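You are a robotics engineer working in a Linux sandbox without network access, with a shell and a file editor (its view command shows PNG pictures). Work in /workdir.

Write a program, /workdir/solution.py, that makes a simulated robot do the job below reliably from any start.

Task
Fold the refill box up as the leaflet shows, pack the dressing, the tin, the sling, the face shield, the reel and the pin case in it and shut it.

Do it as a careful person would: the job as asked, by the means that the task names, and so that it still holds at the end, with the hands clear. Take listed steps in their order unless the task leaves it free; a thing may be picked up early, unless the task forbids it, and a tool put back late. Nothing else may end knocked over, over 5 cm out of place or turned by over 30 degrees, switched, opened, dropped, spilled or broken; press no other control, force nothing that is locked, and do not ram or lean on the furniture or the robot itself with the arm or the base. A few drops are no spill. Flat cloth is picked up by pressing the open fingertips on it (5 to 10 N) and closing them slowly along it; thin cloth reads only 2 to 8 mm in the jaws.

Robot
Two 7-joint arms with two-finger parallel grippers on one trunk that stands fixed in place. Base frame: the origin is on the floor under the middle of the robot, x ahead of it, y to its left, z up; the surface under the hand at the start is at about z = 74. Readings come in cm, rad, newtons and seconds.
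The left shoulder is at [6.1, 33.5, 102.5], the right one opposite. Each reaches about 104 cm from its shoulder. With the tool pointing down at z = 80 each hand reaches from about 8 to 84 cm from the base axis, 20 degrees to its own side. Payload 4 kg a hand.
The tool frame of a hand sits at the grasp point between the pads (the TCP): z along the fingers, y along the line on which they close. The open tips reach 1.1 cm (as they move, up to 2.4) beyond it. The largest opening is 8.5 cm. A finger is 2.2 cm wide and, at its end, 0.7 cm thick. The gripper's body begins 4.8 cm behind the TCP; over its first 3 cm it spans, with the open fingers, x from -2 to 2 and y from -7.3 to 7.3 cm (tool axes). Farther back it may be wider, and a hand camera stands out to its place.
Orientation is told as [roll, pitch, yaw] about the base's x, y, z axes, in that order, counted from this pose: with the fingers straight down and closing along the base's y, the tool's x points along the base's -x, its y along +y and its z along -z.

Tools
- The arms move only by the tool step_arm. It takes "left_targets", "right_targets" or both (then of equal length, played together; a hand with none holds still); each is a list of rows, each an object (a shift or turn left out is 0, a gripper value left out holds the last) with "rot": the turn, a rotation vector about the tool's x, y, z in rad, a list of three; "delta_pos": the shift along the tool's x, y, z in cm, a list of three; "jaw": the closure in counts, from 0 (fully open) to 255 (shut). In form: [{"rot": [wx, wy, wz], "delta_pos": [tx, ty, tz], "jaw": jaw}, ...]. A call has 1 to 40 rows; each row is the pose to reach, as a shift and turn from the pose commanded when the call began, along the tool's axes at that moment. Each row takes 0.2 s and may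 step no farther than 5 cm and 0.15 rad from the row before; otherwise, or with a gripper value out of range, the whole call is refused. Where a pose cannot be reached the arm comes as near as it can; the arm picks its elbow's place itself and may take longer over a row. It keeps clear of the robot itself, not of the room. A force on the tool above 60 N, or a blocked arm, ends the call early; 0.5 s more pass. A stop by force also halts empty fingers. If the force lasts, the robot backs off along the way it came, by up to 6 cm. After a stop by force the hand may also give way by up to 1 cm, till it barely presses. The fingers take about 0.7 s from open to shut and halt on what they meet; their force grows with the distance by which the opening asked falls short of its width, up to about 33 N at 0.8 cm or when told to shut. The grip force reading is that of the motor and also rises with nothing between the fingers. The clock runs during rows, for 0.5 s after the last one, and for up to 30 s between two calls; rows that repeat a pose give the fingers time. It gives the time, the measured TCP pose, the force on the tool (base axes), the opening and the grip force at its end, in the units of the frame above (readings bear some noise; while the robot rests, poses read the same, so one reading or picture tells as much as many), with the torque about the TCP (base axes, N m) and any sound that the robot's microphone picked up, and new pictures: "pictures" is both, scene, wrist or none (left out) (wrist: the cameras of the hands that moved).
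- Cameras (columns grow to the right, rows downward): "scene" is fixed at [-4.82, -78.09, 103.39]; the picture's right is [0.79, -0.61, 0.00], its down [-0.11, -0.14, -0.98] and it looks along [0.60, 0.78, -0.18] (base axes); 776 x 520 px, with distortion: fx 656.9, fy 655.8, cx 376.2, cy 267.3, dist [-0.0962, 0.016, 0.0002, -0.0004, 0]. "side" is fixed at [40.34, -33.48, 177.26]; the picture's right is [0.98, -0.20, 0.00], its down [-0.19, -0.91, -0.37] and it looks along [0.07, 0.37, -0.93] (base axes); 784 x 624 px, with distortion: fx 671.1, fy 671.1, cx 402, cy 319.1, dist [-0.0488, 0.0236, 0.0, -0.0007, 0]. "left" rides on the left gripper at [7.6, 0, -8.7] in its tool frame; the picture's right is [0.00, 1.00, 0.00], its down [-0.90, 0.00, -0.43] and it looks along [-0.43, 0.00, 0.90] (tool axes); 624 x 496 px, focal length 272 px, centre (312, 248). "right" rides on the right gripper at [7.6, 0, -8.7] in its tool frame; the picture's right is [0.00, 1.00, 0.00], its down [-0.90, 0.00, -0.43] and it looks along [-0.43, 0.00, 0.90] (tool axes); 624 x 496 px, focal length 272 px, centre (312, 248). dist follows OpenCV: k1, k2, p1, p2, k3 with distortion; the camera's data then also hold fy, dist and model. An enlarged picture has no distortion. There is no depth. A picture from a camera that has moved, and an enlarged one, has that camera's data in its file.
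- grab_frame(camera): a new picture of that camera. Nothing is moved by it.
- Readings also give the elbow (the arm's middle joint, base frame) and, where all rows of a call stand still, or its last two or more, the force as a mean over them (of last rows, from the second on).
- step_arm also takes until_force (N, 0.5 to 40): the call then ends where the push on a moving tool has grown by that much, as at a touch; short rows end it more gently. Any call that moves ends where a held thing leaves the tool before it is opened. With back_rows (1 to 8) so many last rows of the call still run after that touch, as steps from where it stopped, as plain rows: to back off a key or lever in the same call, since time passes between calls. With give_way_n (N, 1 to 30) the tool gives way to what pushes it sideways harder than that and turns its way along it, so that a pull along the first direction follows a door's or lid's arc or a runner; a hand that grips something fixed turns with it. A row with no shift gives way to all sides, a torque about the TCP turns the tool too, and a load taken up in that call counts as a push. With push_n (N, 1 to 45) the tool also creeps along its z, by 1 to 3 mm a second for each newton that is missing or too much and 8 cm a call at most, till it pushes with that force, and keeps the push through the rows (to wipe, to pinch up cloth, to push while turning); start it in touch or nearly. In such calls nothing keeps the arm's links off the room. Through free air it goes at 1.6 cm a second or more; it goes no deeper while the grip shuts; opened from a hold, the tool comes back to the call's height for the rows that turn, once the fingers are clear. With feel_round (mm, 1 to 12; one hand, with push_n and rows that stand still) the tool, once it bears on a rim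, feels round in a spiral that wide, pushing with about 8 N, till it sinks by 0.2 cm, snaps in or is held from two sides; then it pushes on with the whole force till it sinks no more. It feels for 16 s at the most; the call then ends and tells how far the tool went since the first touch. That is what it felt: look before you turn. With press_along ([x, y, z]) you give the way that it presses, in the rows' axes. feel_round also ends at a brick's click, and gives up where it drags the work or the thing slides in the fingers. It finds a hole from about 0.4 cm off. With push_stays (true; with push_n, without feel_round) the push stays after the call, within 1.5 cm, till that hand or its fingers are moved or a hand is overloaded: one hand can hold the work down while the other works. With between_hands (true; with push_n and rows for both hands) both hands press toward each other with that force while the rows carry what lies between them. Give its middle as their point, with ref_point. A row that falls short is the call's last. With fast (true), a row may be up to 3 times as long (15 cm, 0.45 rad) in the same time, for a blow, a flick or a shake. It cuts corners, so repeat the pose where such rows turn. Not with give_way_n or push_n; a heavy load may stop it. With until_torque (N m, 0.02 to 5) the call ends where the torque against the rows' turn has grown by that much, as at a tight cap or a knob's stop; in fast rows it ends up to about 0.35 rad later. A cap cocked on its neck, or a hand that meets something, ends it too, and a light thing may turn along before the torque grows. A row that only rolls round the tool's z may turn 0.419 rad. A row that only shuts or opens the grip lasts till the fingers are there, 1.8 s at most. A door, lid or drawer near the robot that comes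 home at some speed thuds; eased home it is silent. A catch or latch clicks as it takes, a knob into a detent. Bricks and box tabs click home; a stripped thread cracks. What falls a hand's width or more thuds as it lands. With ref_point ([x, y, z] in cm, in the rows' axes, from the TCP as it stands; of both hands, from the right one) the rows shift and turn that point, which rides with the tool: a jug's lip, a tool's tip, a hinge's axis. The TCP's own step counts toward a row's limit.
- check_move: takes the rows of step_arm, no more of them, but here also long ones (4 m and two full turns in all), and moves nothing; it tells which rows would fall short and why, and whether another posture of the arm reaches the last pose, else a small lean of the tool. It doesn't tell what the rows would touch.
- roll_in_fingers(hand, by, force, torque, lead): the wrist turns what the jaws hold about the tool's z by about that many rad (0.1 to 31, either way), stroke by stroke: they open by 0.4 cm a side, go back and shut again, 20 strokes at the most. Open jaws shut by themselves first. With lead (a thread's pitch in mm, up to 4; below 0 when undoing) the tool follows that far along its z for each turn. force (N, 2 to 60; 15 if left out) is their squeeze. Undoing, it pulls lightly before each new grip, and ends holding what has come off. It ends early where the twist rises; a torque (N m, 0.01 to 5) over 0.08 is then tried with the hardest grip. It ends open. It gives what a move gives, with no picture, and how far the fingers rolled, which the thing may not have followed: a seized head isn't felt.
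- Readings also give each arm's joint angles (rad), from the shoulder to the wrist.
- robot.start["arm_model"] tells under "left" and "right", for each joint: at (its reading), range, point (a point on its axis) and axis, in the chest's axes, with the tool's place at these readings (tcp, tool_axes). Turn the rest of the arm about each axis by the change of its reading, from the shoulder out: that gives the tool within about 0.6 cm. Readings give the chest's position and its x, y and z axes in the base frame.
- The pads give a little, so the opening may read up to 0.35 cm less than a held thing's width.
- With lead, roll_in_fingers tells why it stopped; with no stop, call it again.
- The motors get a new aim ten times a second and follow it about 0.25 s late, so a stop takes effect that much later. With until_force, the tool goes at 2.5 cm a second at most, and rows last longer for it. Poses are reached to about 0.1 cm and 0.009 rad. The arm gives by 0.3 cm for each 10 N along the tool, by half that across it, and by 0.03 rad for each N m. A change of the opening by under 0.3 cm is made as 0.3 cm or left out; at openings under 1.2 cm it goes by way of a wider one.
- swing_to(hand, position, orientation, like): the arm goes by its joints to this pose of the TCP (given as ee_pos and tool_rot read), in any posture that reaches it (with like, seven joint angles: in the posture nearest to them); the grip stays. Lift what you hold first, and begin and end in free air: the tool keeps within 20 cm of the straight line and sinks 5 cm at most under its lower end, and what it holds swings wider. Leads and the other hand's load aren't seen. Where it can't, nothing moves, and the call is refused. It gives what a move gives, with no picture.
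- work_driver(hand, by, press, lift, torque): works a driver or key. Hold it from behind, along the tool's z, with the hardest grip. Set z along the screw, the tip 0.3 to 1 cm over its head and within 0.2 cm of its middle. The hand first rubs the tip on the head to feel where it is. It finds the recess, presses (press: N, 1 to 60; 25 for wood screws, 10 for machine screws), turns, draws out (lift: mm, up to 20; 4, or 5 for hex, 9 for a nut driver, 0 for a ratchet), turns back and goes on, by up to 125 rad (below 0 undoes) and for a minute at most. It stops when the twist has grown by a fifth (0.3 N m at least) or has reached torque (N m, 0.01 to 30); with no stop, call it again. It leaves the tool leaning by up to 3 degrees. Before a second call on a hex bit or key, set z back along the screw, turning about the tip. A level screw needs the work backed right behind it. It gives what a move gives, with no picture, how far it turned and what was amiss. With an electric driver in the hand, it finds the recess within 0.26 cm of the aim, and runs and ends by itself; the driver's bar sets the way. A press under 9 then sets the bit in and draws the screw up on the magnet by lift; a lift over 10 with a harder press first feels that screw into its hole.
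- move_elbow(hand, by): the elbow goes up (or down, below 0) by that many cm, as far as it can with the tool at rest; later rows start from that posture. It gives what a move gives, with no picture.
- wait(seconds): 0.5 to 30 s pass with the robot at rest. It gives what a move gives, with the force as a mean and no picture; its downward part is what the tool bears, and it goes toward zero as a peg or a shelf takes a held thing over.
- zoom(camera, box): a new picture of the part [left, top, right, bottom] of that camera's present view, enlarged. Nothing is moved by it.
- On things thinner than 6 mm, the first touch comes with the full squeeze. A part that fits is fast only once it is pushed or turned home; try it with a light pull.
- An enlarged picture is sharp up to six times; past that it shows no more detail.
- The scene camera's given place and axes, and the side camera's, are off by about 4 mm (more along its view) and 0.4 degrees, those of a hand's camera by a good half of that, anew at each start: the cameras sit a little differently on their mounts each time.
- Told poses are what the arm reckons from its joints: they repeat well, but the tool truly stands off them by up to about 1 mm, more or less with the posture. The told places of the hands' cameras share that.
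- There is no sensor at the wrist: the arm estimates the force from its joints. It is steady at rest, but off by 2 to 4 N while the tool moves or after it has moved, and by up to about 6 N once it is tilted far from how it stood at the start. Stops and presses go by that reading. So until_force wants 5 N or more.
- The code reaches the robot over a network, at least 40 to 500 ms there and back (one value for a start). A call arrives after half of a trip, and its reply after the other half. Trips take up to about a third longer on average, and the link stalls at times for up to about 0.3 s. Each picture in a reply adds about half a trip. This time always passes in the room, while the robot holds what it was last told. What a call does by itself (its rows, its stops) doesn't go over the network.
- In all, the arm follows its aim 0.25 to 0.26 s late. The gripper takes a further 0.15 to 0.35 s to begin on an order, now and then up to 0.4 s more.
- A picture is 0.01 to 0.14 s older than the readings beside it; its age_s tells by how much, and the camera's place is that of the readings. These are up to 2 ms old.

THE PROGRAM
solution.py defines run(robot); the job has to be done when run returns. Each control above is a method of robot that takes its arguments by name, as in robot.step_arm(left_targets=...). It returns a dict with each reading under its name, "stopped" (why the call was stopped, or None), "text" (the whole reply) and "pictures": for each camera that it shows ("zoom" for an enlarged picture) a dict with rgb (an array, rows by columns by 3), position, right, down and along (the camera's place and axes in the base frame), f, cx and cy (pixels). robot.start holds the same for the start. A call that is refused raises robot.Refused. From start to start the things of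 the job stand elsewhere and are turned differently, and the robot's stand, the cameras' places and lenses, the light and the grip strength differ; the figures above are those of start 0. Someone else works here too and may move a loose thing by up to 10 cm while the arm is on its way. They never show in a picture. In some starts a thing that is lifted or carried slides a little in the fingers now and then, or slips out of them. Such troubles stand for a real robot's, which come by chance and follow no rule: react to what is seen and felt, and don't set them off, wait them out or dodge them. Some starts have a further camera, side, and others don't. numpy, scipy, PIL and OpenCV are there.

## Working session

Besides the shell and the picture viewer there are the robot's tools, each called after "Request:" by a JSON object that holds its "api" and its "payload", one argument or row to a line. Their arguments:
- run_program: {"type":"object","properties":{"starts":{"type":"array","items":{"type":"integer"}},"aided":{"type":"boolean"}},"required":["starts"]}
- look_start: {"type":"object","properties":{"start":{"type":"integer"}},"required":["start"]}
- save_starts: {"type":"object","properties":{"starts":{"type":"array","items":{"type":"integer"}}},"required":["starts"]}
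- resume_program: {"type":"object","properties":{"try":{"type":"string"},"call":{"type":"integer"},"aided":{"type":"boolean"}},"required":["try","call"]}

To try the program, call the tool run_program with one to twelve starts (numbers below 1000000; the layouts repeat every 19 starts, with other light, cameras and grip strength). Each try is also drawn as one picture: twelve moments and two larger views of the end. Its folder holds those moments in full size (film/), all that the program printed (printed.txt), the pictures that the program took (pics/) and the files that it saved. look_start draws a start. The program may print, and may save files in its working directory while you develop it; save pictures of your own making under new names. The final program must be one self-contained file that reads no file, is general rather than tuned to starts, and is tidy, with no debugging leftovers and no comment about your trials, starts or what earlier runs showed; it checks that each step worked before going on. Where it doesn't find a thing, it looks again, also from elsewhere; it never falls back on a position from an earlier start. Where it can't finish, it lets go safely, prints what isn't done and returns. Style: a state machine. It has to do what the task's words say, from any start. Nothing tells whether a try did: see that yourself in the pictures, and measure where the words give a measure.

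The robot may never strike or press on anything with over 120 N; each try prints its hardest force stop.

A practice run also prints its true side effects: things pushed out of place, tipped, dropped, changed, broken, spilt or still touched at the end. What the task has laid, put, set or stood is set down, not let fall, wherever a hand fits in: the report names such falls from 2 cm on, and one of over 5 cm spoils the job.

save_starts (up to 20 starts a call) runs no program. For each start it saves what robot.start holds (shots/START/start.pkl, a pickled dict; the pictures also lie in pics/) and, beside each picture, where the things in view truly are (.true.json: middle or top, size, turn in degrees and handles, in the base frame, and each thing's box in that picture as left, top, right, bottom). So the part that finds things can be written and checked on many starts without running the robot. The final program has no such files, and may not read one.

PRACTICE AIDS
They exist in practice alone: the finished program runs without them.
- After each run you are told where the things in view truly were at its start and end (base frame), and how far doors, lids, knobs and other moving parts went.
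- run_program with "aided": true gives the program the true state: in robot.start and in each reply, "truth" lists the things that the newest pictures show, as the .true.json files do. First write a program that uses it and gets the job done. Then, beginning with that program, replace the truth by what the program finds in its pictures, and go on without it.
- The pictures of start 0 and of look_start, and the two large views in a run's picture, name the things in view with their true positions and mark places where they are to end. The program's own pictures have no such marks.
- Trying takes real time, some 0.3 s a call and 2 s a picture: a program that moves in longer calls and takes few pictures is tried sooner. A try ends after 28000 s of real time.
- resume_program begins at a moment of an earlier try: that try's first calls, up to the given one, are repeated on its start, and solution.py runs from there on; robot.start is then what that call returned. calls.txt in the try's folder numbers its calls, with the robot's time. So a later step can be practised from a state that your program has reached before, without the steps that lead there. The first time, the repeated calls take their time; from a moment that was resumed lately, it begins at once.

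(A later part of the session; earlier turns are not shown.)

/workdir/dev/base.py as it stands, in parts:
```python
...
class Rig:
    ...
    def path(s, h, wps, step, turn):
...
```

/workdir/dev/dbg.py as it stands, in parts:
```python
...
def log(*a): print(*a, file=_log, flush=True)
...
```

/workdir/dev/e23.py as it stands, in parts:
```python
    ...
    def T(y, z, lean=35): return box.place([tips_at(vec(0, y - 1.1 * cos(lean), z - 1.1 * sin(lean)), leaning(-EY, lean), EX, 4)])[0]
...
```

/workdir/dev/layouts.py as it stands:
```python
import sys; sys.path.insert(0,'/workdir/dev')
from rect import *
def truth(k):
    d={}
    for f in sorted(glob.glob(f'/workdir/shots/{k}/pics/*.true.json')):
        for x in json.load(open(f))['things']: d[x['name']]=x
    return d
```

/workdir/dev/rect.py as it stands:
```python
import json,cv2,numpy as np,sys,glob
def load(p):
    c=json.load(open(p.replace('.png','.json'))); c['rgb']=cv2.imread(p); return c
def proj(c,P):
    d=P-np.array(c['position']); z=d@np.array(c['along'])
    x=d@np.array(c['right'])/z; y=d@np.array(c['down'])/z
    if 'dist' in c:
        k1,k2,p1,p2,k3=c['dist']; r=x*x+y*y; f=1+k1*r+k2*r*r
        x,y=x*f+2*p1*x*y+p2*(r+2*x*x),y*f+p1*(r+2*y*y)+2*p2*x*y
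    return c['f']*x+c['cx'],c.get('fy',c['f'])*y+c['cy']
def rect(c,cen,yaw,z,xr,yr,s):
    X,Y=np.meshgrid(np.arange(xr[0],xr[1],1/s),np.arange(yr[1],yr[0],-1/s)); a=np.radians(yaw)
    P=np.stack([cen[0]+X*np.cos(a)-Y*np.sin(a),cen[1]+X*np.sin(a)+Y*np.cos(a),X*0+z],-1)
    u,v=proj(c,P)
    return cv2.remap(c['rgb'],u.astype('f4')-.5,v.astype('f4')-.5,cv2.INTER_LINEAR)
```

View /workdir/tmp/a.png

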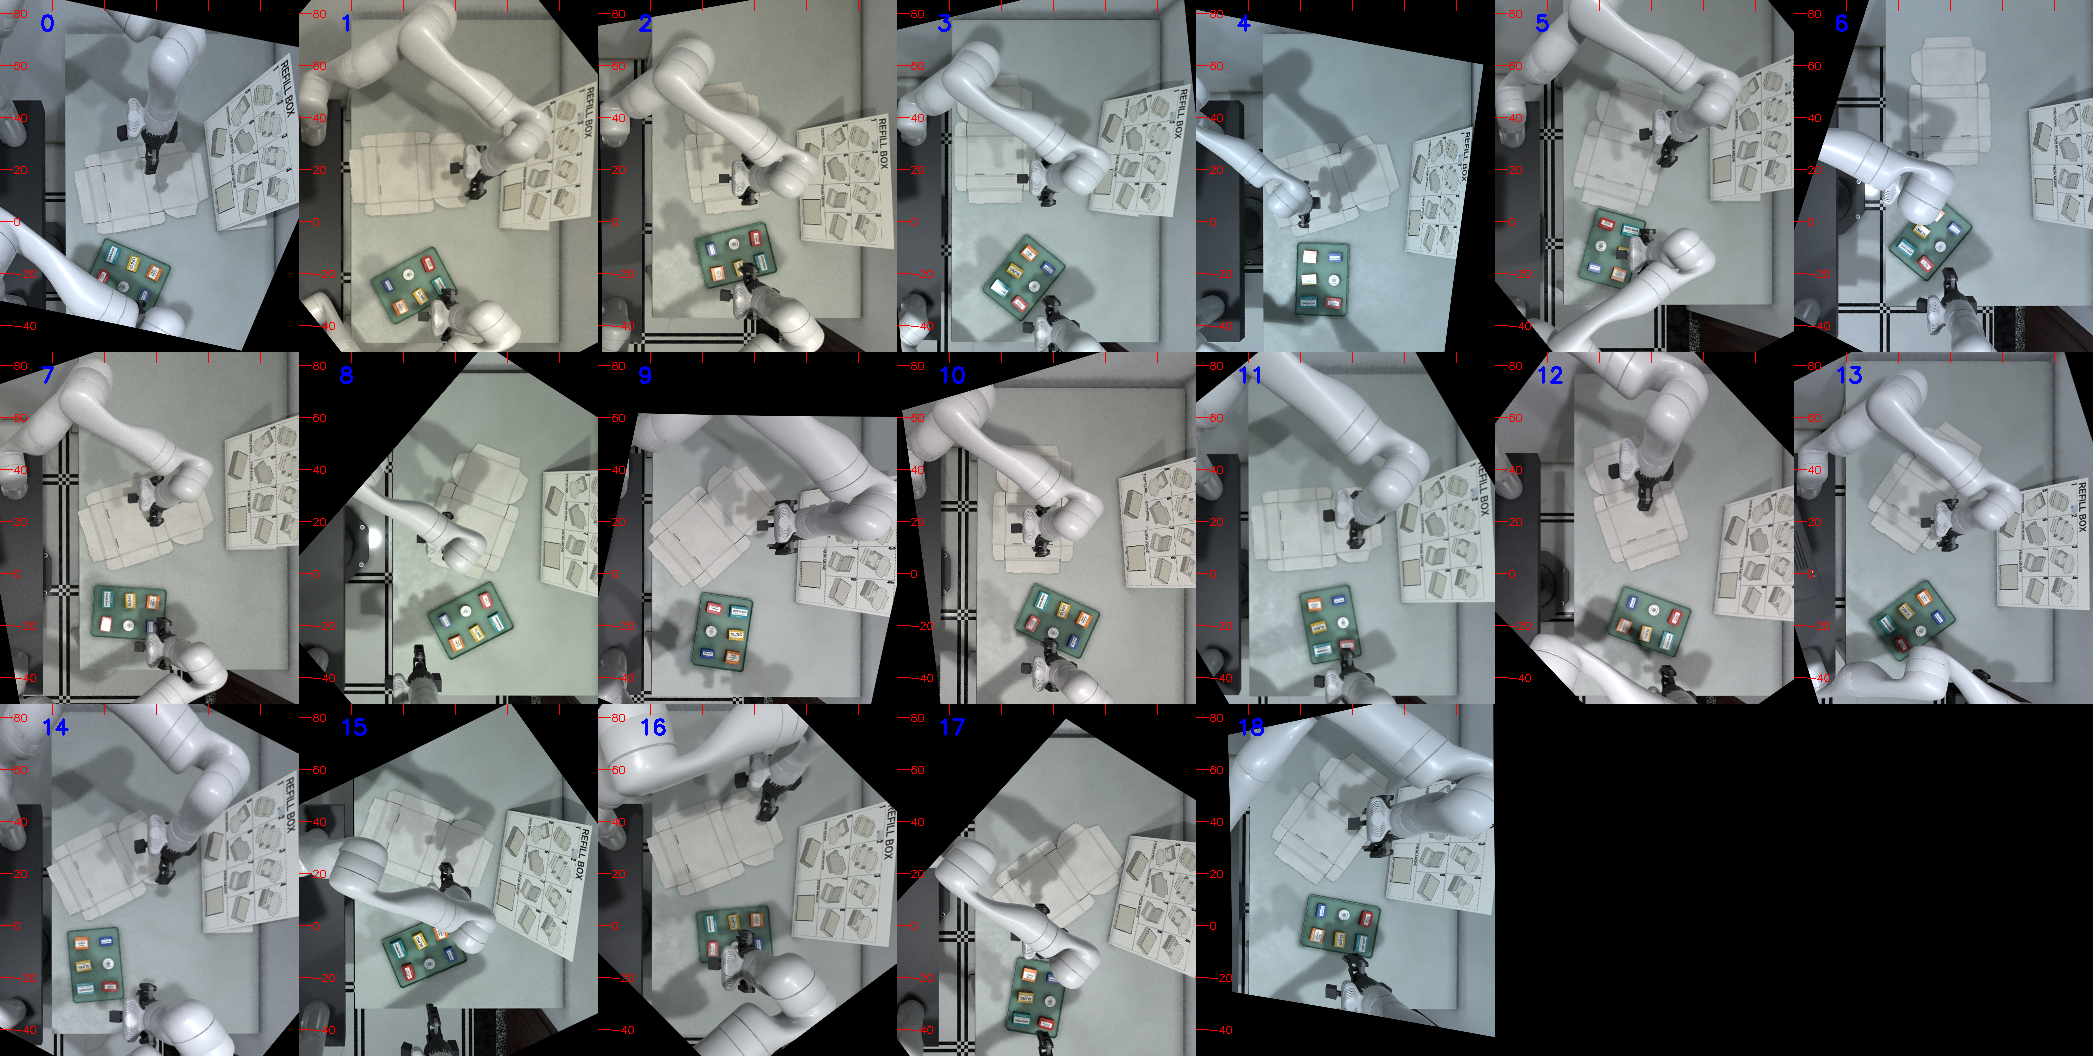

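```bash
cd /workdir && for r in 020 021 022 023 024; do echo "## $r"; cut -c1-250 runs/${r}_start10/log.txt | sed 's/e=\[0. 0. 0.\] //g; s/  */ /g' | tail -$([ $r = 020 ] && echo 42 || echo 16); done
```

```text
## 020
[36] z0=0.11 pre=0.68 e=-0.02 f=10.3 t=80 |r e=[ 0.08 -0.66 -0.1 ] F=[ -0.5 -10.3 4.3] w=8.56 LBE=89? RBE=88 RFE=88? box=[51.7, 18.6, 74.1],0,0
[37] first t=82 |r e=[ 0.06 -0.51 0.19] F=[-1.6 -9. 7.5] w=8.56 LBE=89? LFE=40 RBE=88 RFE=88? box=[51.7, 18.7, 74.1],0,0
[39] over t=87 |r e=[ 0.04 0.03 -0.01] F=[-0.9 -0.4 2.9] w=5.04 LBE=89 LFE=172 RBE=88 RFE=88 box=[51.7, 18.7, 74.1],0,0
[40] back t=88 LBE=89? LFE=89 RBE=88 RFE=88 box=[51.7, 18.7, 74.1],0,0
[41] lift: room=5.3 q=[ 0.55 0.94 -0.2 1.34 0.14 0.83 -0.75] t=91 |r e=[ 0.1 0.02 -0.01] F=[0.1 1.8 0.6] w=8.52 LBE=89? LFE=89? RBE=88 RFE=88 box=[51.7, 18.7, 74.1],0,0
[43] z0=0.14 pre=1.02 e=-0.10 f=11.8 t=94 |r e=[ 0.11 -0.92 -0.12] F=[ -0.9 -11.8 4.8] w=8.56 LBE=89? LFE=89 RBE=88 RFE=88 box=[51.7, 18.7, 74.1],0,0
[44] first t=96 |r e=[ 0.15 -0.73 0.31] F=[ -1.4 -11.6 9.8] w=8.56 IW=31 LBE=89? LFE=89 RBE=88 RFE=88 WT=23 box=[51.7, 18.7, 74.1],0,0
[46] p3 t=102 |r e=[0.16 0.01 0.4 ] F=[-0.1 -0.6 7.4] w=4.08 IW=39 LBE=89? LFE=89 RBE=88 RFE=88 WT=142 box=[51.7, 18.7, 74.1],0,0
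[47] back t=104 IW=22 LBE=89? LFE=89? RBE=88 RFE=88 WT=78 box=[51.7, 18.7, 74.1],0,0
[48] lift: room=2.7 q=[ 0.65 0.96 -0.18 1.28 0.13 0.85 -0.84] t=107 |r e=[-0.04 0.09 -0.12] F=[-0.6 0.3 0.3] w=8.48 IW=22 LBE=89? LFE=89 RBE=88 RFE=88? WT=78 box=[51.8, 18.7, 74.1],0,0
[50] z0=0.14 pre=1.02 e=-0.26 f=9.9 t=110 |r e=[ 0.04 -0.76 -0.08] F=[-2.7 -9.9 4.5] w=8.56 IW=22 LBE=89? LFE=89 RBE=88 RFE=88? WT=85 box=[51.8, 18.7, 74.1],0,0
[51] z0=0.14 pre=1.27 e=-0.30 f=13.1 t=111 |r e=[ 0.05 -0.97 -0.11] F=[ -3.5 -13.1 5.9] w=8.56 IW=22 LBE=89? LFE=89 RBE=88 RFE=88? WT=87 box=[51.8, 18.7, 74.1],0,0
[52] first t=113 |r e=[ 0.07 -0.26 0.13] F=[-0.8 -3.6 4.4] w=8.52 FW=79 IW=22 LBE=89? LFE=89 RBE=88 RFE=88? WT=80 box=[51.8, 18.7, 74.1],0,0
[53] set t=116 |r e=[ 0.01 -0. 0.1 ] F=[0.4 0.9 0.1] w=8.48 FW=37 IW=22 LBE=89? LFE=89 RBE=88 RFE=88? WT=78 box=[51.8, 18.7, 74.1],0,0
[54] lift: room=2.8 q=[ 1.14 0.97 0.25 1.26 -0.18 0.9 -2.46] t=120 |r e=[-0.02 0.06 0.21] F=[-0.9 0.1 1.3] w=8.48 FW=37 IW=22? LBE=89 LFE=89 RBE=88 RFE=88? WT=78? box=[51.8, 18.7, 74.1],0,0
[56] z0=0.10 pre=1.10 e=-0.36 f=10.1 t=123 |r e=[-0.75 -0.03 -0.08] F=[-10.1 -1.7 3.2] w=8.56 FW=37 IW=22 LBE=89 LFE=89 RBE=88 RFE=88? WT=78? box=[51.9, 18.7, 74.1],0,0
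[57] z0=0.10 pre=1.45 e=-0.40 f=13.7 t=124 |r e=[-1.06 -0.03 -0.1 ] F=[-13.7 -2.1 3.4] w=8.56 FW=37 IW=22 LBE=89 LFE=89 RBE=88 RFE=88? WT=78? box=[52.0, 18.7, 74.1],0,0
[58] first t=126 |r e=[-0.84 -0.07 0.07] F=[-13.1 -3.5 5.1] w=8.56 FW=37 IW=22 LBE=89 LFE=89 LS=41 RBE=88 RFE=88? WT=78? box=[52.1, 18.7, 74.1],0,0
[60] up t=130 |r e=[-0.28 0.04 -0.03] F=[-5.8 0. 2. ] w=8.52 FW=37 IW=22 LBE=89 LFE=89 LS=92 RBE=88 RFE=88? WT=78? box=[52.1, 18.7, 74.1],0,0
[61] back t=132 FW=37? IW=22 LBE=89 LFE=89 LS=46 RBE=88 RFE=88? WT=78? box=[52.1, 18.6, 74.1],0,0
 (63 step_arm) stopped in row 1 (left hand): the held thing left the tool; the commanded pose is now the measured one
the left hand was stopped: stopped in row 1 (left hand): the held thing left the tool; the commanded pose is now the measured one
[65] hold: room=17.9 q=[ 1.02 0.9 -0.01 1.43 0.43 0.59 -1.06] t=143 |r e=[ 0.02 -0.09 -0.07] F=[ 0.9 -0.3 1.2] w=5.00 FW=36 IW=22 LBE=89 LFE=89 LS=46 RBE=88? RFE=88? WT=78 box=[52.0, 18.6, 74.2],0,0
[67] held [-5.98 -0.92 0.65] t=146 |r F=[-5.2 -6.1 26.3] w=5.32 FW=34 IW=22 LBE=89 LFE=88 LS=46 RBE=88? RFE=88? WT=78 box=[52.0, 18.7, 74.1],0,0
[68] lift: room=1.6 q=[ 0.01 1.05 -0.39 1.15 0.37 1.08 1.15] t=149 |l e=[-0.06 -0.08 0.05] F=[-0.3 -0.7 -0.5] w=8.52 FW=34 IW=22 LBE=89 LFE=88 LS=46 RBE=88 RFE=88 WT=78? box=[52.1, 18.7, 74.1],0,0
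[70] z0=-0.02 pre=1.10 e=-0.31 f=12.1 t=152 |l e=[0.8 0.1 0.26] F=[12.1 -1.7 -0.9] w=8.56 FW=34 IW=22 LBE=89 LFE=88 LS=46 RBE=88 RFE=88 RS=4 WT=78? box=[52.0, 18.8, 74.1],0,0
[71] first t=153 |l e=[0.56 0.16 0.28] F=[8.7 0.4 3. ] w=8.56 FW=34 IW=22 LBE=89 LFE=87 LS=46 RBE=88 RFE=88 RS=44 WT=78? box=[52.0, 18.8, 74.1],1,0
[73] up t=158 |l e=[ 0.44 0.1 -0.07] F=[ 8.4 -1.1 -3.8] w=8.52 FW=34 IW=22 LBE=89 LFE=87 LS=46 RBE=88 RFE=88 RS=92 WT=78? box=[52.0, 18.9, 74.1],1,0
[74] straddle t=160 |l e=[0.09 0.02 0.04] F=[ 1.4 -1.2 1.6] w=8.08 FW=34 IW=22? LBE=89 LFE=87 LS=46 RBE=88 RFE=88 RS=87 WT=78? box=[52.0, 18.9, 74.1],1,0
[75] touch [7.55 2.29 1.6 ] t=162 |l F=[ 2.1 -1.1 2.1] w=8.08 FW=34 IW=22? LBE=89 LFE=87 LS=46 RBE=88 RFE=88 RS=90 WT=78? box=[52.0, 18.9, 74.1],1,0
[76] held [7.67 2.1 0.38] t=164 |l F=[ 2.2 -2.4 10.9] w=8.44 FW=34 IW=22? LBE=89 LFE=87 LS=46 RBE=88 RFE=88 RS=92 WT=78? box=[52.0, 18.9, 74.1],1,0
 (77 step_arm) stopped in row 1 (right hand): the held thing left the tool; the commanded pose is now the measured one
the right hand was stopped: stopped in row 1 (right hand): the held thing left the tool; the commanded pose is now the measured one
[78] diag: room=1.8 q=[ 0.28 1.1 -1.01 1.6 0.95 0.93 2.13] t=171 |r e=[-0.01 0.07 0.06] F=[0.9 1.6 0.9] w=8.48 FW=33 IW=22? LBE=89? LFE=85 LS=46 RBE=88 RFE=88 RS=92 WT=77 box=[52.0, 18.9, 74.1],1,0
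[80] a t=174 |r e=[-0.28 0.1 0.14] F=[-4.9 -0.1 4.4] w=8.52 FW=33 IW=21 LBE=89? LFE=88 LS=92 RBE=88 RFE=88 RS=92 WT=77 box=[52.0, 18.9, 74.1],1,0
[82] b t=177 |r e=[-0.14 -0.22 0.02] F=[-4.2 -4.2 3.2] w=8.56 FW=86 IW=21 LBE=89? LFE=90 LS=92 RBE=88 RFE=90 RS=92 WT=77 box=[52.0, 19.2, 74.1],0,0
[84] c1 t=180 |r e=[ 0.1 -0.18 -0.07] F=[ 0.2 -2.5 0.2] w=8.52 FW=81 IW=21 LBE=89? LFE=88 LS=84 RBE=88 RFE=89 RS=92 WT=70 box=[51.9, 19.3, 74.1],-1,0
[86] c2 t=182 |r e=[-0.02 -0.05 0.03] F=[-1.5 -4.1 0.3] w=8.52 FW=81 IW=21 LBE=89? LFE=90 LS=83 RBE=88 RFE=89 RS=92 WT=67 box=[51.9, 19.4, 74.1],-1,0
[87] d0 t=184 |r e=[ 0.06 -0.08 -0.25] F=[ 1.6 -1.4 -5.4] w=5.84 FW=69 IW=34 LBE=89? LFE=86 LS=83 RBE=88 RFE=89 RS=92 WT=66 box=[51.8, 19.4, 74.2],-1,0
[89] d1 t=187 |r e=[-0.02 0.23 0.82] F=[-2.6 -2. 8.3] w=5.60 FW=69 IW=40 LBE=89? LFE=88 LS=88 RBE=88 RFE=89 RS=92 WT=71 box=[51.8, 19.5, 74.1],-1,0
[91] d2 t=190 |r e=[-0.05 0.71 0.95] F=[-1.2 3.1 9.2] w=5.52 FW=72 IW=54 LBE=89? LFE=89 LS=90 RBE=88 RFE=89 RS=92 WT=65 box=[51.8, 19.5, 74.1],-1,0
[93] d3 t=193 |r e=[0.04 0.85 0.83] F=[1.6 7.7 5.8] w=5.24 FW=75 IW=80 LBE=89? LFE=89 LS=90 RBE=88 RFE=89 RS=92 WT=43 box=[51.7, 19.3, 74.1],0,0
## 021
[1] c t=180 |r e=[ 0.1 0.03 -0.11] F=[-1.1 -3.6 -0.1] w=8.52 FW=89 IW=21 LFE=95 LS=85 RBE=88 RFE=90 RS=92 WT=68 box=[51.9, 19.4, 74.1],-1,0
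[2] d0 t=182 |r e=[ 0.2 0.1 -0.02] F=[ 0.2 -2.7 1.1] w=4.84 FW=87 IW=21 LFE=93 LS=84 RBE=88 RFE=90 RS=92 WT=65 box=[51.8, 19.5, 74.1],-2,0
[3] d1 t=184 |r e=[0.23 0.27 0.22] F=[-0.9 -3.1 5.2] w=4.32 FW=90 IW=27 LFE=96 LS=85 RBE=88 RFE=90 RS=92 WT=67 box=[51.8, 19.5, 74.1],-2,0
[4] d2 t=186 |r e=[0.23 0.22 0.43] F=[-0.9 -1.7 6. ] w=3.76 FW=89 IW=36 LFE=92 LS=88 RBE=88 RFE=90 RS=92 WT=82 box=[51.8, 19.5, 74.1],-2,0
[7] d3 t=189 |r e=[0.25 0.25 0.53] F=[-1.5 -2.8 10.8] w=2.64 FW=88 IW=46 LFE=90 LS=90 RBE=88 RFE=90 RS=92 WT=98 box=[51.8, 19.5, 74.1],-2,0
[9] d4 t=192 |r e=[0.25 0.32 0.4 ] F=[ 0.1 -0.4 6.9] w=2.00 FW=89 IW=61 LFE=90 LS=90 RBE=88 RFE=90 RS=92 WT=98 box=[51.8, 19.5, 74.1],-2,0
[11] d5 t=194 |r e=[0.24 0.51 0.4 ] F=[-0.8 1.8 8.2] w=2.00 FW=89 IW=62 LFE=90 LS=90 RBE=88 RFE=90 RS=92 WT=97 box=[51.8, 19.5, 74.1],-2,0
[13] d6 t=197 |r e=[0.23 0.63 0.4 ] F=[-0.3 3.4 6.9] w=1.96 FW=89 IW=62 LFE=90 LS=90 RBE=88 RFE=90 RS=92 WT=97 box=[51.8, 19.5, 74.1],-2,0
[15] open t=199 |r e=[0.25 0.39 0.19] F=[-0.3 2.1 3.8] w=3.00 FW=89 IW=51 LFE=90 LS=90 RBE=88 RFE=90 RS=92 WT=97 box=[51.8, 19.5, 74.1],-1,0
[16] up t=200 |r e=[ 0.13 0.18 -0.04] F=[0.2 0.4 0.8] w=2.96 FW=48 IW=31 LFE=94 LS=90? RBE=88 RFE=89 RS=92 WT=69 box=[51.7, 19.5, 74.1],-1,0
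## 022
 (1 step_arm) stopped in row 4 (right hand): the held thing left the tool; the commanded pose is now the measured one
## 023
 (1 step_arm) stopped in row 4 (right hand): the held thing left the tool; the commanded pose is now the measured one
[2] d0 g=3 t=190 |r e=[0.13 0.08 0.1 ] F=[1.7 2.4 2.9] w=3.08 FW=88 IW=50 LFE=90 LS=90 RBE=88 RFE=90 RS=92 WT=98 box=[51.8, 19.5, 74.1],-2,0
[3] d1 g=3 t=191 |r e=[0.14 0.09 0.3 ] F=[-1.3 0.8 5.6] w=2.76 FW=89 IW=58 LFE=90 LS=90 RBE=88 RFE=90 RS=92 WT=98 box=[51.8, 19.5, 74.1],-2,0
[4] d2 g=7 t=193 |r e=[0.12 0.18 0.19] F=[0.1 3.6 3.5] w=2.60 FW=89 IW=61 LFE=90 LS=90 RBE=88 RFE=90 RS=92 WT=98 box=[51.8, 19.5, 74.1],-2,0
[5] d3 g=13 t=195 |r e=[0.11 0.29 0.19] F=[1.4 5.9 3. ] w=2.52 FW=89 IW=62 LFE=90 LS=90 RBE=88 RFE=90 RS=92 WT=97 box=[51.7, 19.4, 74.1],-1,0
[6] d4 g=23 t=197 |r e=[0.09 0.36 0.07] F=[1.8 6. 1.4] w=2.48 FW=89 IW=65 LFE=90 LS=90 RBE=88 RFE=90 RS=92 WT=95 box=[51.7, 19.4, 74.1],-1,0
[7] d5 g=22 t=199 |r e=[ 0.09 0.3 -0.11] F=[ 2.7 7.2 -2. ] w=2.40 FW=89 IW=67 LFE=90 LS=90 RBE=88 RFE=90 RS=92 WT=93 box=[51.6, 19.2, 74.1],-1,0
[8] d6 g=21 t=200 |r e=[ 0.09 0.26 -0.35] F=[ 3.3 7.5 -5. ] w=2.36 FW=89 IW=69 LFE=90 LS=89 RBE=88 RFE=90 RS=92 WT=92 box=[51.6, 19.1, 74.2],0,0
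[9] d7 g=21 t=202 |r e=[ 0.04 0.06 -0.54] F=[ 2. 4.9 -7.5] w=2.00 FW=89 IW=85 LFE=90 LS=89 RBE=88 RFE=90 RS=92 WT=81 box=[51.5, 19.0, 74.3],0,1
[12] open t=204 |r e=[-0.01 0. -0.01] F=[-1.5 1. 0.8] w=3.04 FW=89 IW=87 LFE=90 LS=88 RBE=88 RFE=90 RS=92 WT=80 box=[51.5, 19.1, 74.1],0,0
[13] up t=206 |r e=[ 0. 0.03 -0.18] F=[ 0.4 -0.2 1. ] w=3.04 FW=89 IW=87 LFE=90 LS=88? RBE=88 RFE=90 RS=92 WT=80 box=[51.5, 19.1, 74.1],0,0
## 024
[1] d0 g=17 t=204 |r e=[0.23 0.14 0.1 ] F=[ 5.6 9.2 -8.4] w=1.80 FW=89 IW=90 LFE=90 LS=88 RBE=88 RFE=90 RS=92 WT=78 box=[51.4, 18.7, 74.7],0,2
[2] d1 g=25 t=206 |r e=[0.16 0.07 0.16] F=[ 5.6 7.7 -8.8] w=1.68 FW=89 IW=94 LFE=90 LS=88 RBE=88 RFE=90 RS=92 WT=76 box=[51.3, 18.7, 74.7],0,2
[3] d2 g=25 t=208 |r e=[ 0.16 -0.02 0.11] F=[ 6.8 8.1 -7.8] w=1.52 FW=89 IW=101 LFE=90 LS=88 RBE=88 RFE=90 RS=92 WT=72 box=[51.3, 18.6, 74.6],1,3
[4] d3 g=24 t=210 |r e=[ 0.05 -0.1 0.29] F=[ 2.6 2.8 -2.1] w=1.40 FW=89 IW=102 LFE=90 LS=88 RBE=88 RFE=90 RS=92 WT=72 box=[51.2, 18.6, 74.5],0,2
[5] d4 g=18 t=211 |r e=[-0.03 -0.15 0.39] F=[-0.2 0.3 -3.1] w=1.12 FW=90 IW=108 LFE=90 LS=88 RBE=88 RFE=90 RS=91 WT=70 box=[51.2, 18.7, 74.4],0,1
[6] d5 g=23 t=213 |r e=[-0.08 -0.12 0.53] F=[-2.6 -2. -1.4] w=0.92 FW=90 IW=106 LFE=90 LS=88 RBE=88 RFE=90 RS=90 WT=74 box=[51.2, 18.8, 74.2],0,0
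 (9 step_arm) heard: click, click
[9] open t=216 |r e=[-0.03 -0.08 0.57] F=[-1. 0.8 1.3] w=3.04 FW=90 IW=97 LFE=90 LS=89 RBE=88 RFE=90 RS=90 WT=82 box=[51.1, 18.9, 74.1],0,0
[10] up t=217 |r e=[0. 0.06 0.61] F=[0.4 0.5 1.3] w=3.04 FW=90 IW=97 LFE=90 LS=89? RBE=88 RFE=90 RS=90 WT=82 box=[51.1, 18.9, 74.1],0,0
[13] free t=220 |l e=[-0.12 0.02 -0.14] F=[-0.9 -0.9 0.1] w=8.52 FW=90 IW=97 LFE=90 LS=89 RBE=88 RFE=90 RS=90 WT=82 box=[50.4, 19.2, 74.2],-1,0
```

```bash
cd /workdir && python3 - <<'EOF'
import sys,pickle; sys.path.insert(0,'dev')
from layouts import *
from scipy.spatial.transform import Rotation as Rot
np.set_printoptions(precision=3,suppress=True,linewidth=200)
ims=[]
for k in range(19):
    s=pickle.load(open(f'shots/{k}/start.pkl','rb'))
    for h in ('left','right'):
        c=s['pictures'][h]; R=Rot.from_euler('xyz',s[h+'_tool_rot']).as_matrix()@np.diag([-1.,1,-1])
        if k<6: print(k,h,R.T@(np.array(c['position'])-s[h+'_ee_pos']),R.T@c['along'],c['f'],c['cx'],c['cy'],c['rgb'].shape,[x for x in c if x not in('rgb','position','right','down','along','f','cx','cy')],s[h+'_grip_width'])
        ims.append(c['rgb'].astype(float)/np.percentile(c['rgb'],80))
m=np.mean(ims,0); sd=np.std(ims,0)
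a=(np.clip(m,0,1)**.6*255).astype('u1')[...,::-1]
b=cv2.imread('shots/4/pics/000_left.png'); b=((b/255)**.55*255).astype('u1')
cv2.imwrite('tmp/a.png',cv2.resize(np.vstack([a[270:],b[270:]]),None,fx=2.5,fy=2.5))
EOF
```

```text
0 left [ 7.52  0.09 -8.67] [-0.429  0.     0.903] 271.6 312.0 248.0 (496, 624, 3) ['age_s'] 8.53
0 right [ 7.74  0.01 -8.76] [-0.43   0.     0.903] 271.6 312.0 248.0 (496, 624, 3) ['age_s'] 8.53
1 left [ 7.49   0.095 -8.67 ] [-0.432  0.     0.902] 271.6 312.0 248.0 (496, 624, 3) ['age_s'] 8.52
1 right [ 7.712 -0.015 -8.765] [-0.431 -0.001  0.902] 271.6 312.0 248.0 (496, 624, 3) ['age_s'] 8.52
2 left [ 7.497  0.097 -8.645] [-0.431 -0.001  0.902] 271.6 312.0 248.0 (496, 624, 3) ['age_s'] 8.51
2 right [ 7.71  0.03 -8.77] [-0.431 -0.001  0.902] 271.6 312.0 248.0 (496, 624, 3) ['age_s'] 8.51
3 left [ 7.51  0.11 -8.65] [-0.431 -0.001  0.902] 271.6 312.0 248.0 (496, 624, 3) ['age_s'] 8.52
3 right [ 7.73   0.005 -8.76 ] [-0.431 -0.     0.902] 271.6 312.0 248.0 (496, 624, 3) ['age_s'] 8.52
4 left [ 7.52  0.09 -8.65] [-0.431  0.001  0.902] 271.6 312.0 248.0 (496, 624, 3) ['age_s'] 8.51
4 right [ 7.68   0.018 -8.75 ] [-0.431  0.     0.903] 271.6 312.0 248.0 (496, 624, 3) ['age_s'] 8.51
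5 left [ 7.5   0.12 -8.68] [-0.431 -0.001  0.902] 271.6 312.0 248.0 (496, 624, 3) ['age_s'] 8.52
5 right [ 7.75  -0.004 -8.72 ] [-0.431 -0.001  0.902] 271.6 312.0 248.0 (496, 624, 3) ['age_s'] 8.52
```

View /workdir/tmp/a.png

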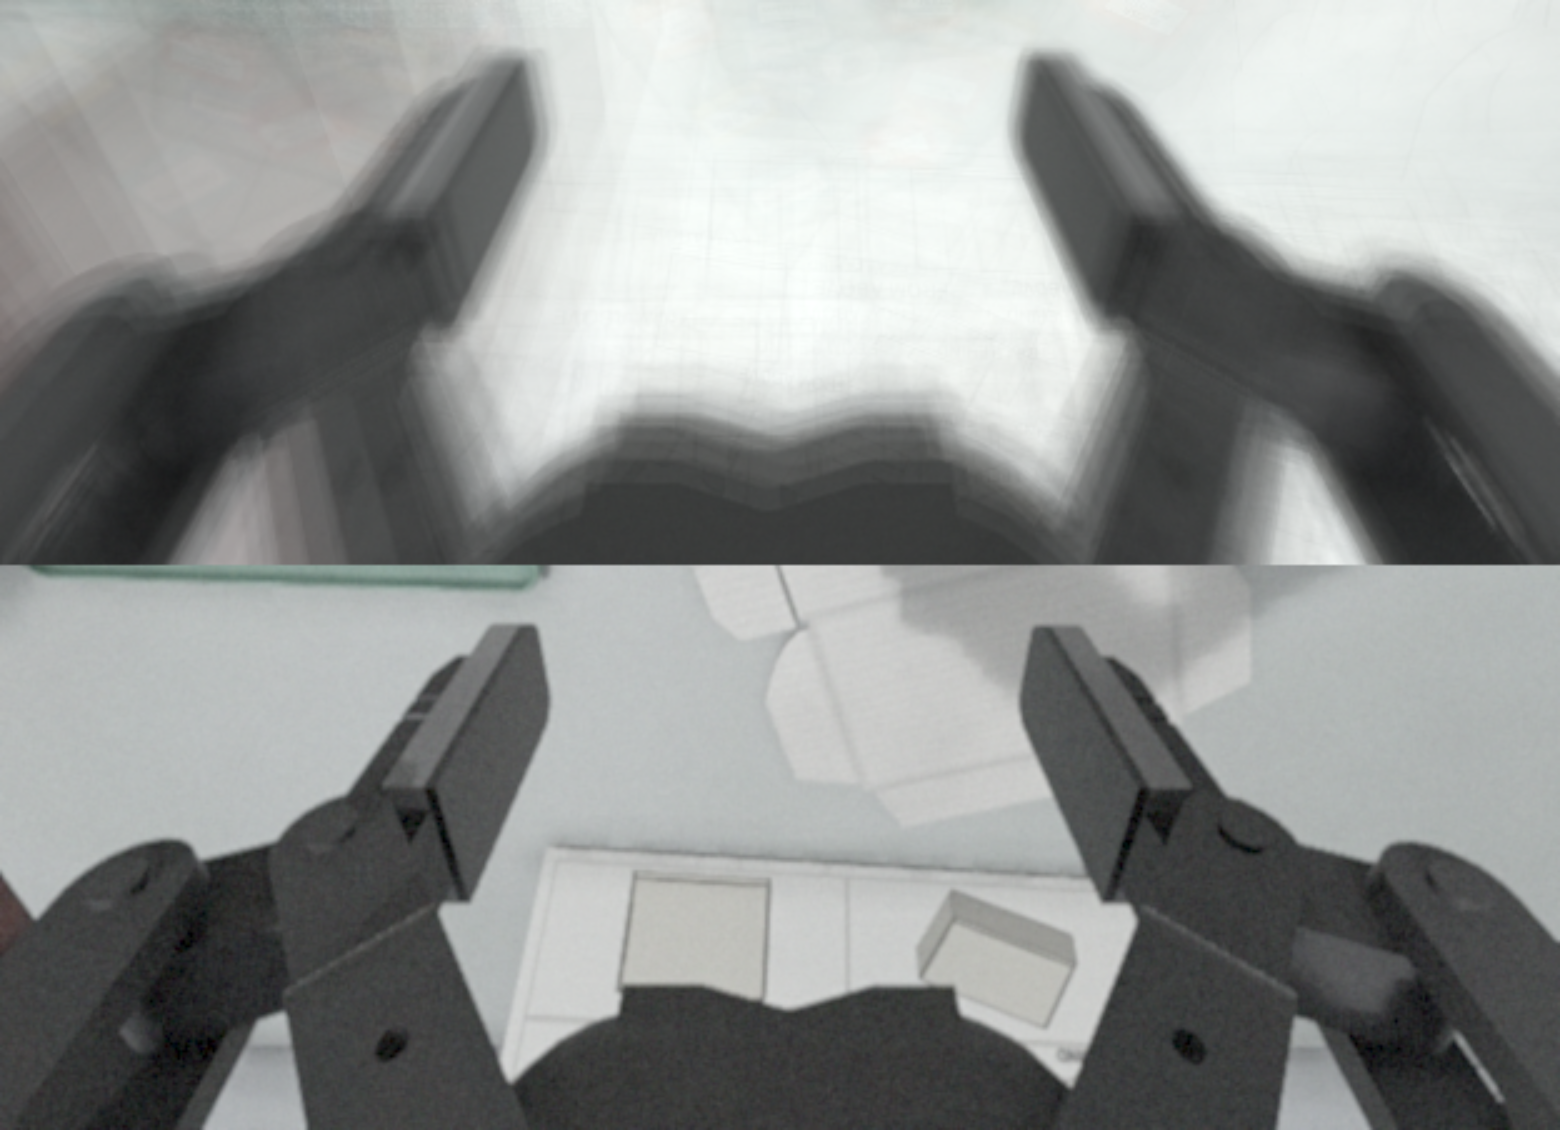

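```bash
cd /workdir && python3 - <<'EOF'
import sys,pickle; sys.path.insert(0,'dev')
from layouts import *
np.set_printoptions(precision=3,suppress=True,linewidth=200)
ims=[]
for k in range(19):
    c=load(f'shots/{k}/pics/000_left.png'); t=truth(k)['refill box']
    im=rect(c,t['centre'],t['yaw'],74.3,(-20,20),(-22,34),8)
    L=np.log(im.astype(float)+1)
    px=lambda x,y:(slice(int((34-y[1])*8),int((34-y[0])*8)),slice(int((x[0]+20)*8),int((x[1]+20)*8)))
    d=[]
    for s in (-1,1):
        a=L[px(sorted((s*14.2,s*15.1)),(-6,6))].mean(1); b=L[px(sorted((s*16.2,s*17.1)),(-6,6))].mean(1); d.append(np.median(a-b,0)[::-1])
    raw=np.log(c['rgb'].astype(float)+1); n=raw-cv2.GaussianBlur(raw,(0,0),2)
    print(k,d,'level',np.median(c['rgb'][:250]),'noise',np.median(np.abs(n[:250]),(0,1))*1.48, np.median(np.abs((n[...,2]-n[...,1])[:250]))*1.48)
    if k in (2,5,8,10,18):
        g=L.mean(2); g=np.clip((g-np.median(g))*300+140,0,255); ch=cv2.GaussianBlur(L[...,2]-L[...,1],(0,0),2); ch=np.clip((ch-np.median(ch))*2000+128,0,255)
        ims.append(np.vstack([g,ch]).astype('u1'))
cv2.imwrite('tmp/a.png',np.hstack(ims))
EOF
```

```text
0 [array([0.167, 0.127, 0.122]), array([0.172, 0.127, 0.114])] level 119.0 noise [0.017 0.017 0.019] 0.009269875961548095
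1 [array([0.156, 0.111, 0.095]), array([0.116, 0.083, 0.088])] level 108.0 noise [0.014 0.014 0.014] 0.006959642671931778
2 [array([0.15 , 0.115, 0.104]), array([0.184, 0.15 , 0.139])] level 108.0 noise [0.014 0.013 0.013] 0.0075852104702739355
3 [array([0., 0., 0.]), array([0.227, 0.189, 0.181])] level 124.0 noise [0.015 0.014 0.015] 0.006546977987093481
4 [array([0.159, 0.116, 0.108]), array([0.161, 0.129, 0.12 ])] level 157.0 noise [0.015 0.015 0.016] 0.007917946295210268
5 [array([3.187, 3.173, 3.146]), array([0.166, 0.128, 0.114])] level 87.0 noise [0.023 0.022 0.023] 0.010553871865216263
6 [array([0.176, 0.133, 0.118]), array([0.011, 0.033, 0.003])] level 99.0 noise [0.02  0.02  0.021] 0.009963676327325945
7 [array([0.174, 0.133, 0.122]), array([0.195, 0.158, 0.154])] level 119.0 noise [0.026 0.024 0.024] 0.0128556030378245
8 [array([0.144, 0.106, 0.095]), array([0.2  , 0.161, 0.156])] level 109.0 noise [0.012 0.011 0.012] 0.006927808934031585
9 [array([0., 0., 0.]), array([0.164, 0.133, 0.124])] level 134.0 noise [0.012 0.013 0.014] 0.005563860803243763
10 [array([0.119, 0.08 , 0.074]), array([0.186, 0.155, 0.153])] level 105.0 noise [0.013 0.013 0.013] 0.006632472325135961
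11 [array([0.151, 0.108, 0.098]), array([0.144, 0.106, 0.097])] level 118.0 noise [0.011 0.01  0.011] 0.005531935156780588
12 [array([0.12 , 0.079, 0.062]), array([0.211, 0.17 , 0.162])] level 126.0 noise [0.017 0.018 0.019] 0.009755359098146581
13 [array([0.174, 0.133, 0.127]), array([0.105, 0.071, 0.063])] level 111.0 noise [0.024 0.024 0.025] 0.014207253259485065
14 [array([0., 0., 0.]), array([0.17 , 0.132, 0.122])] level 112.0 noise [0.015 0.015 0.016] 0.007517278856865737
15 [array([0.178, 0.141, 0.126]), array([0.146, 0.108, 0.107])] level 118.0 noise [0.025 0.023 0.023] 0.012532042239827294
16 [array([0.061, 0.038, 0.031]), array([0.202, 0.162, 0.157])] level 92.0 noise [0.02  0.02  0.021] 0.011593463948835847
17 [array([0.131, 0.086, 0.08 ]), array([0.195, 0.158, 0.15 ])] level 94.0 noise [0.015 0.014 0.015] 0.0079962681936847
18 [array([0.137, 0.101, 0.094]), array([0.18 , 0.149, 0.143])] level 154.0 noise [0.01 0.01 0.01] 0.004621054930255148
```

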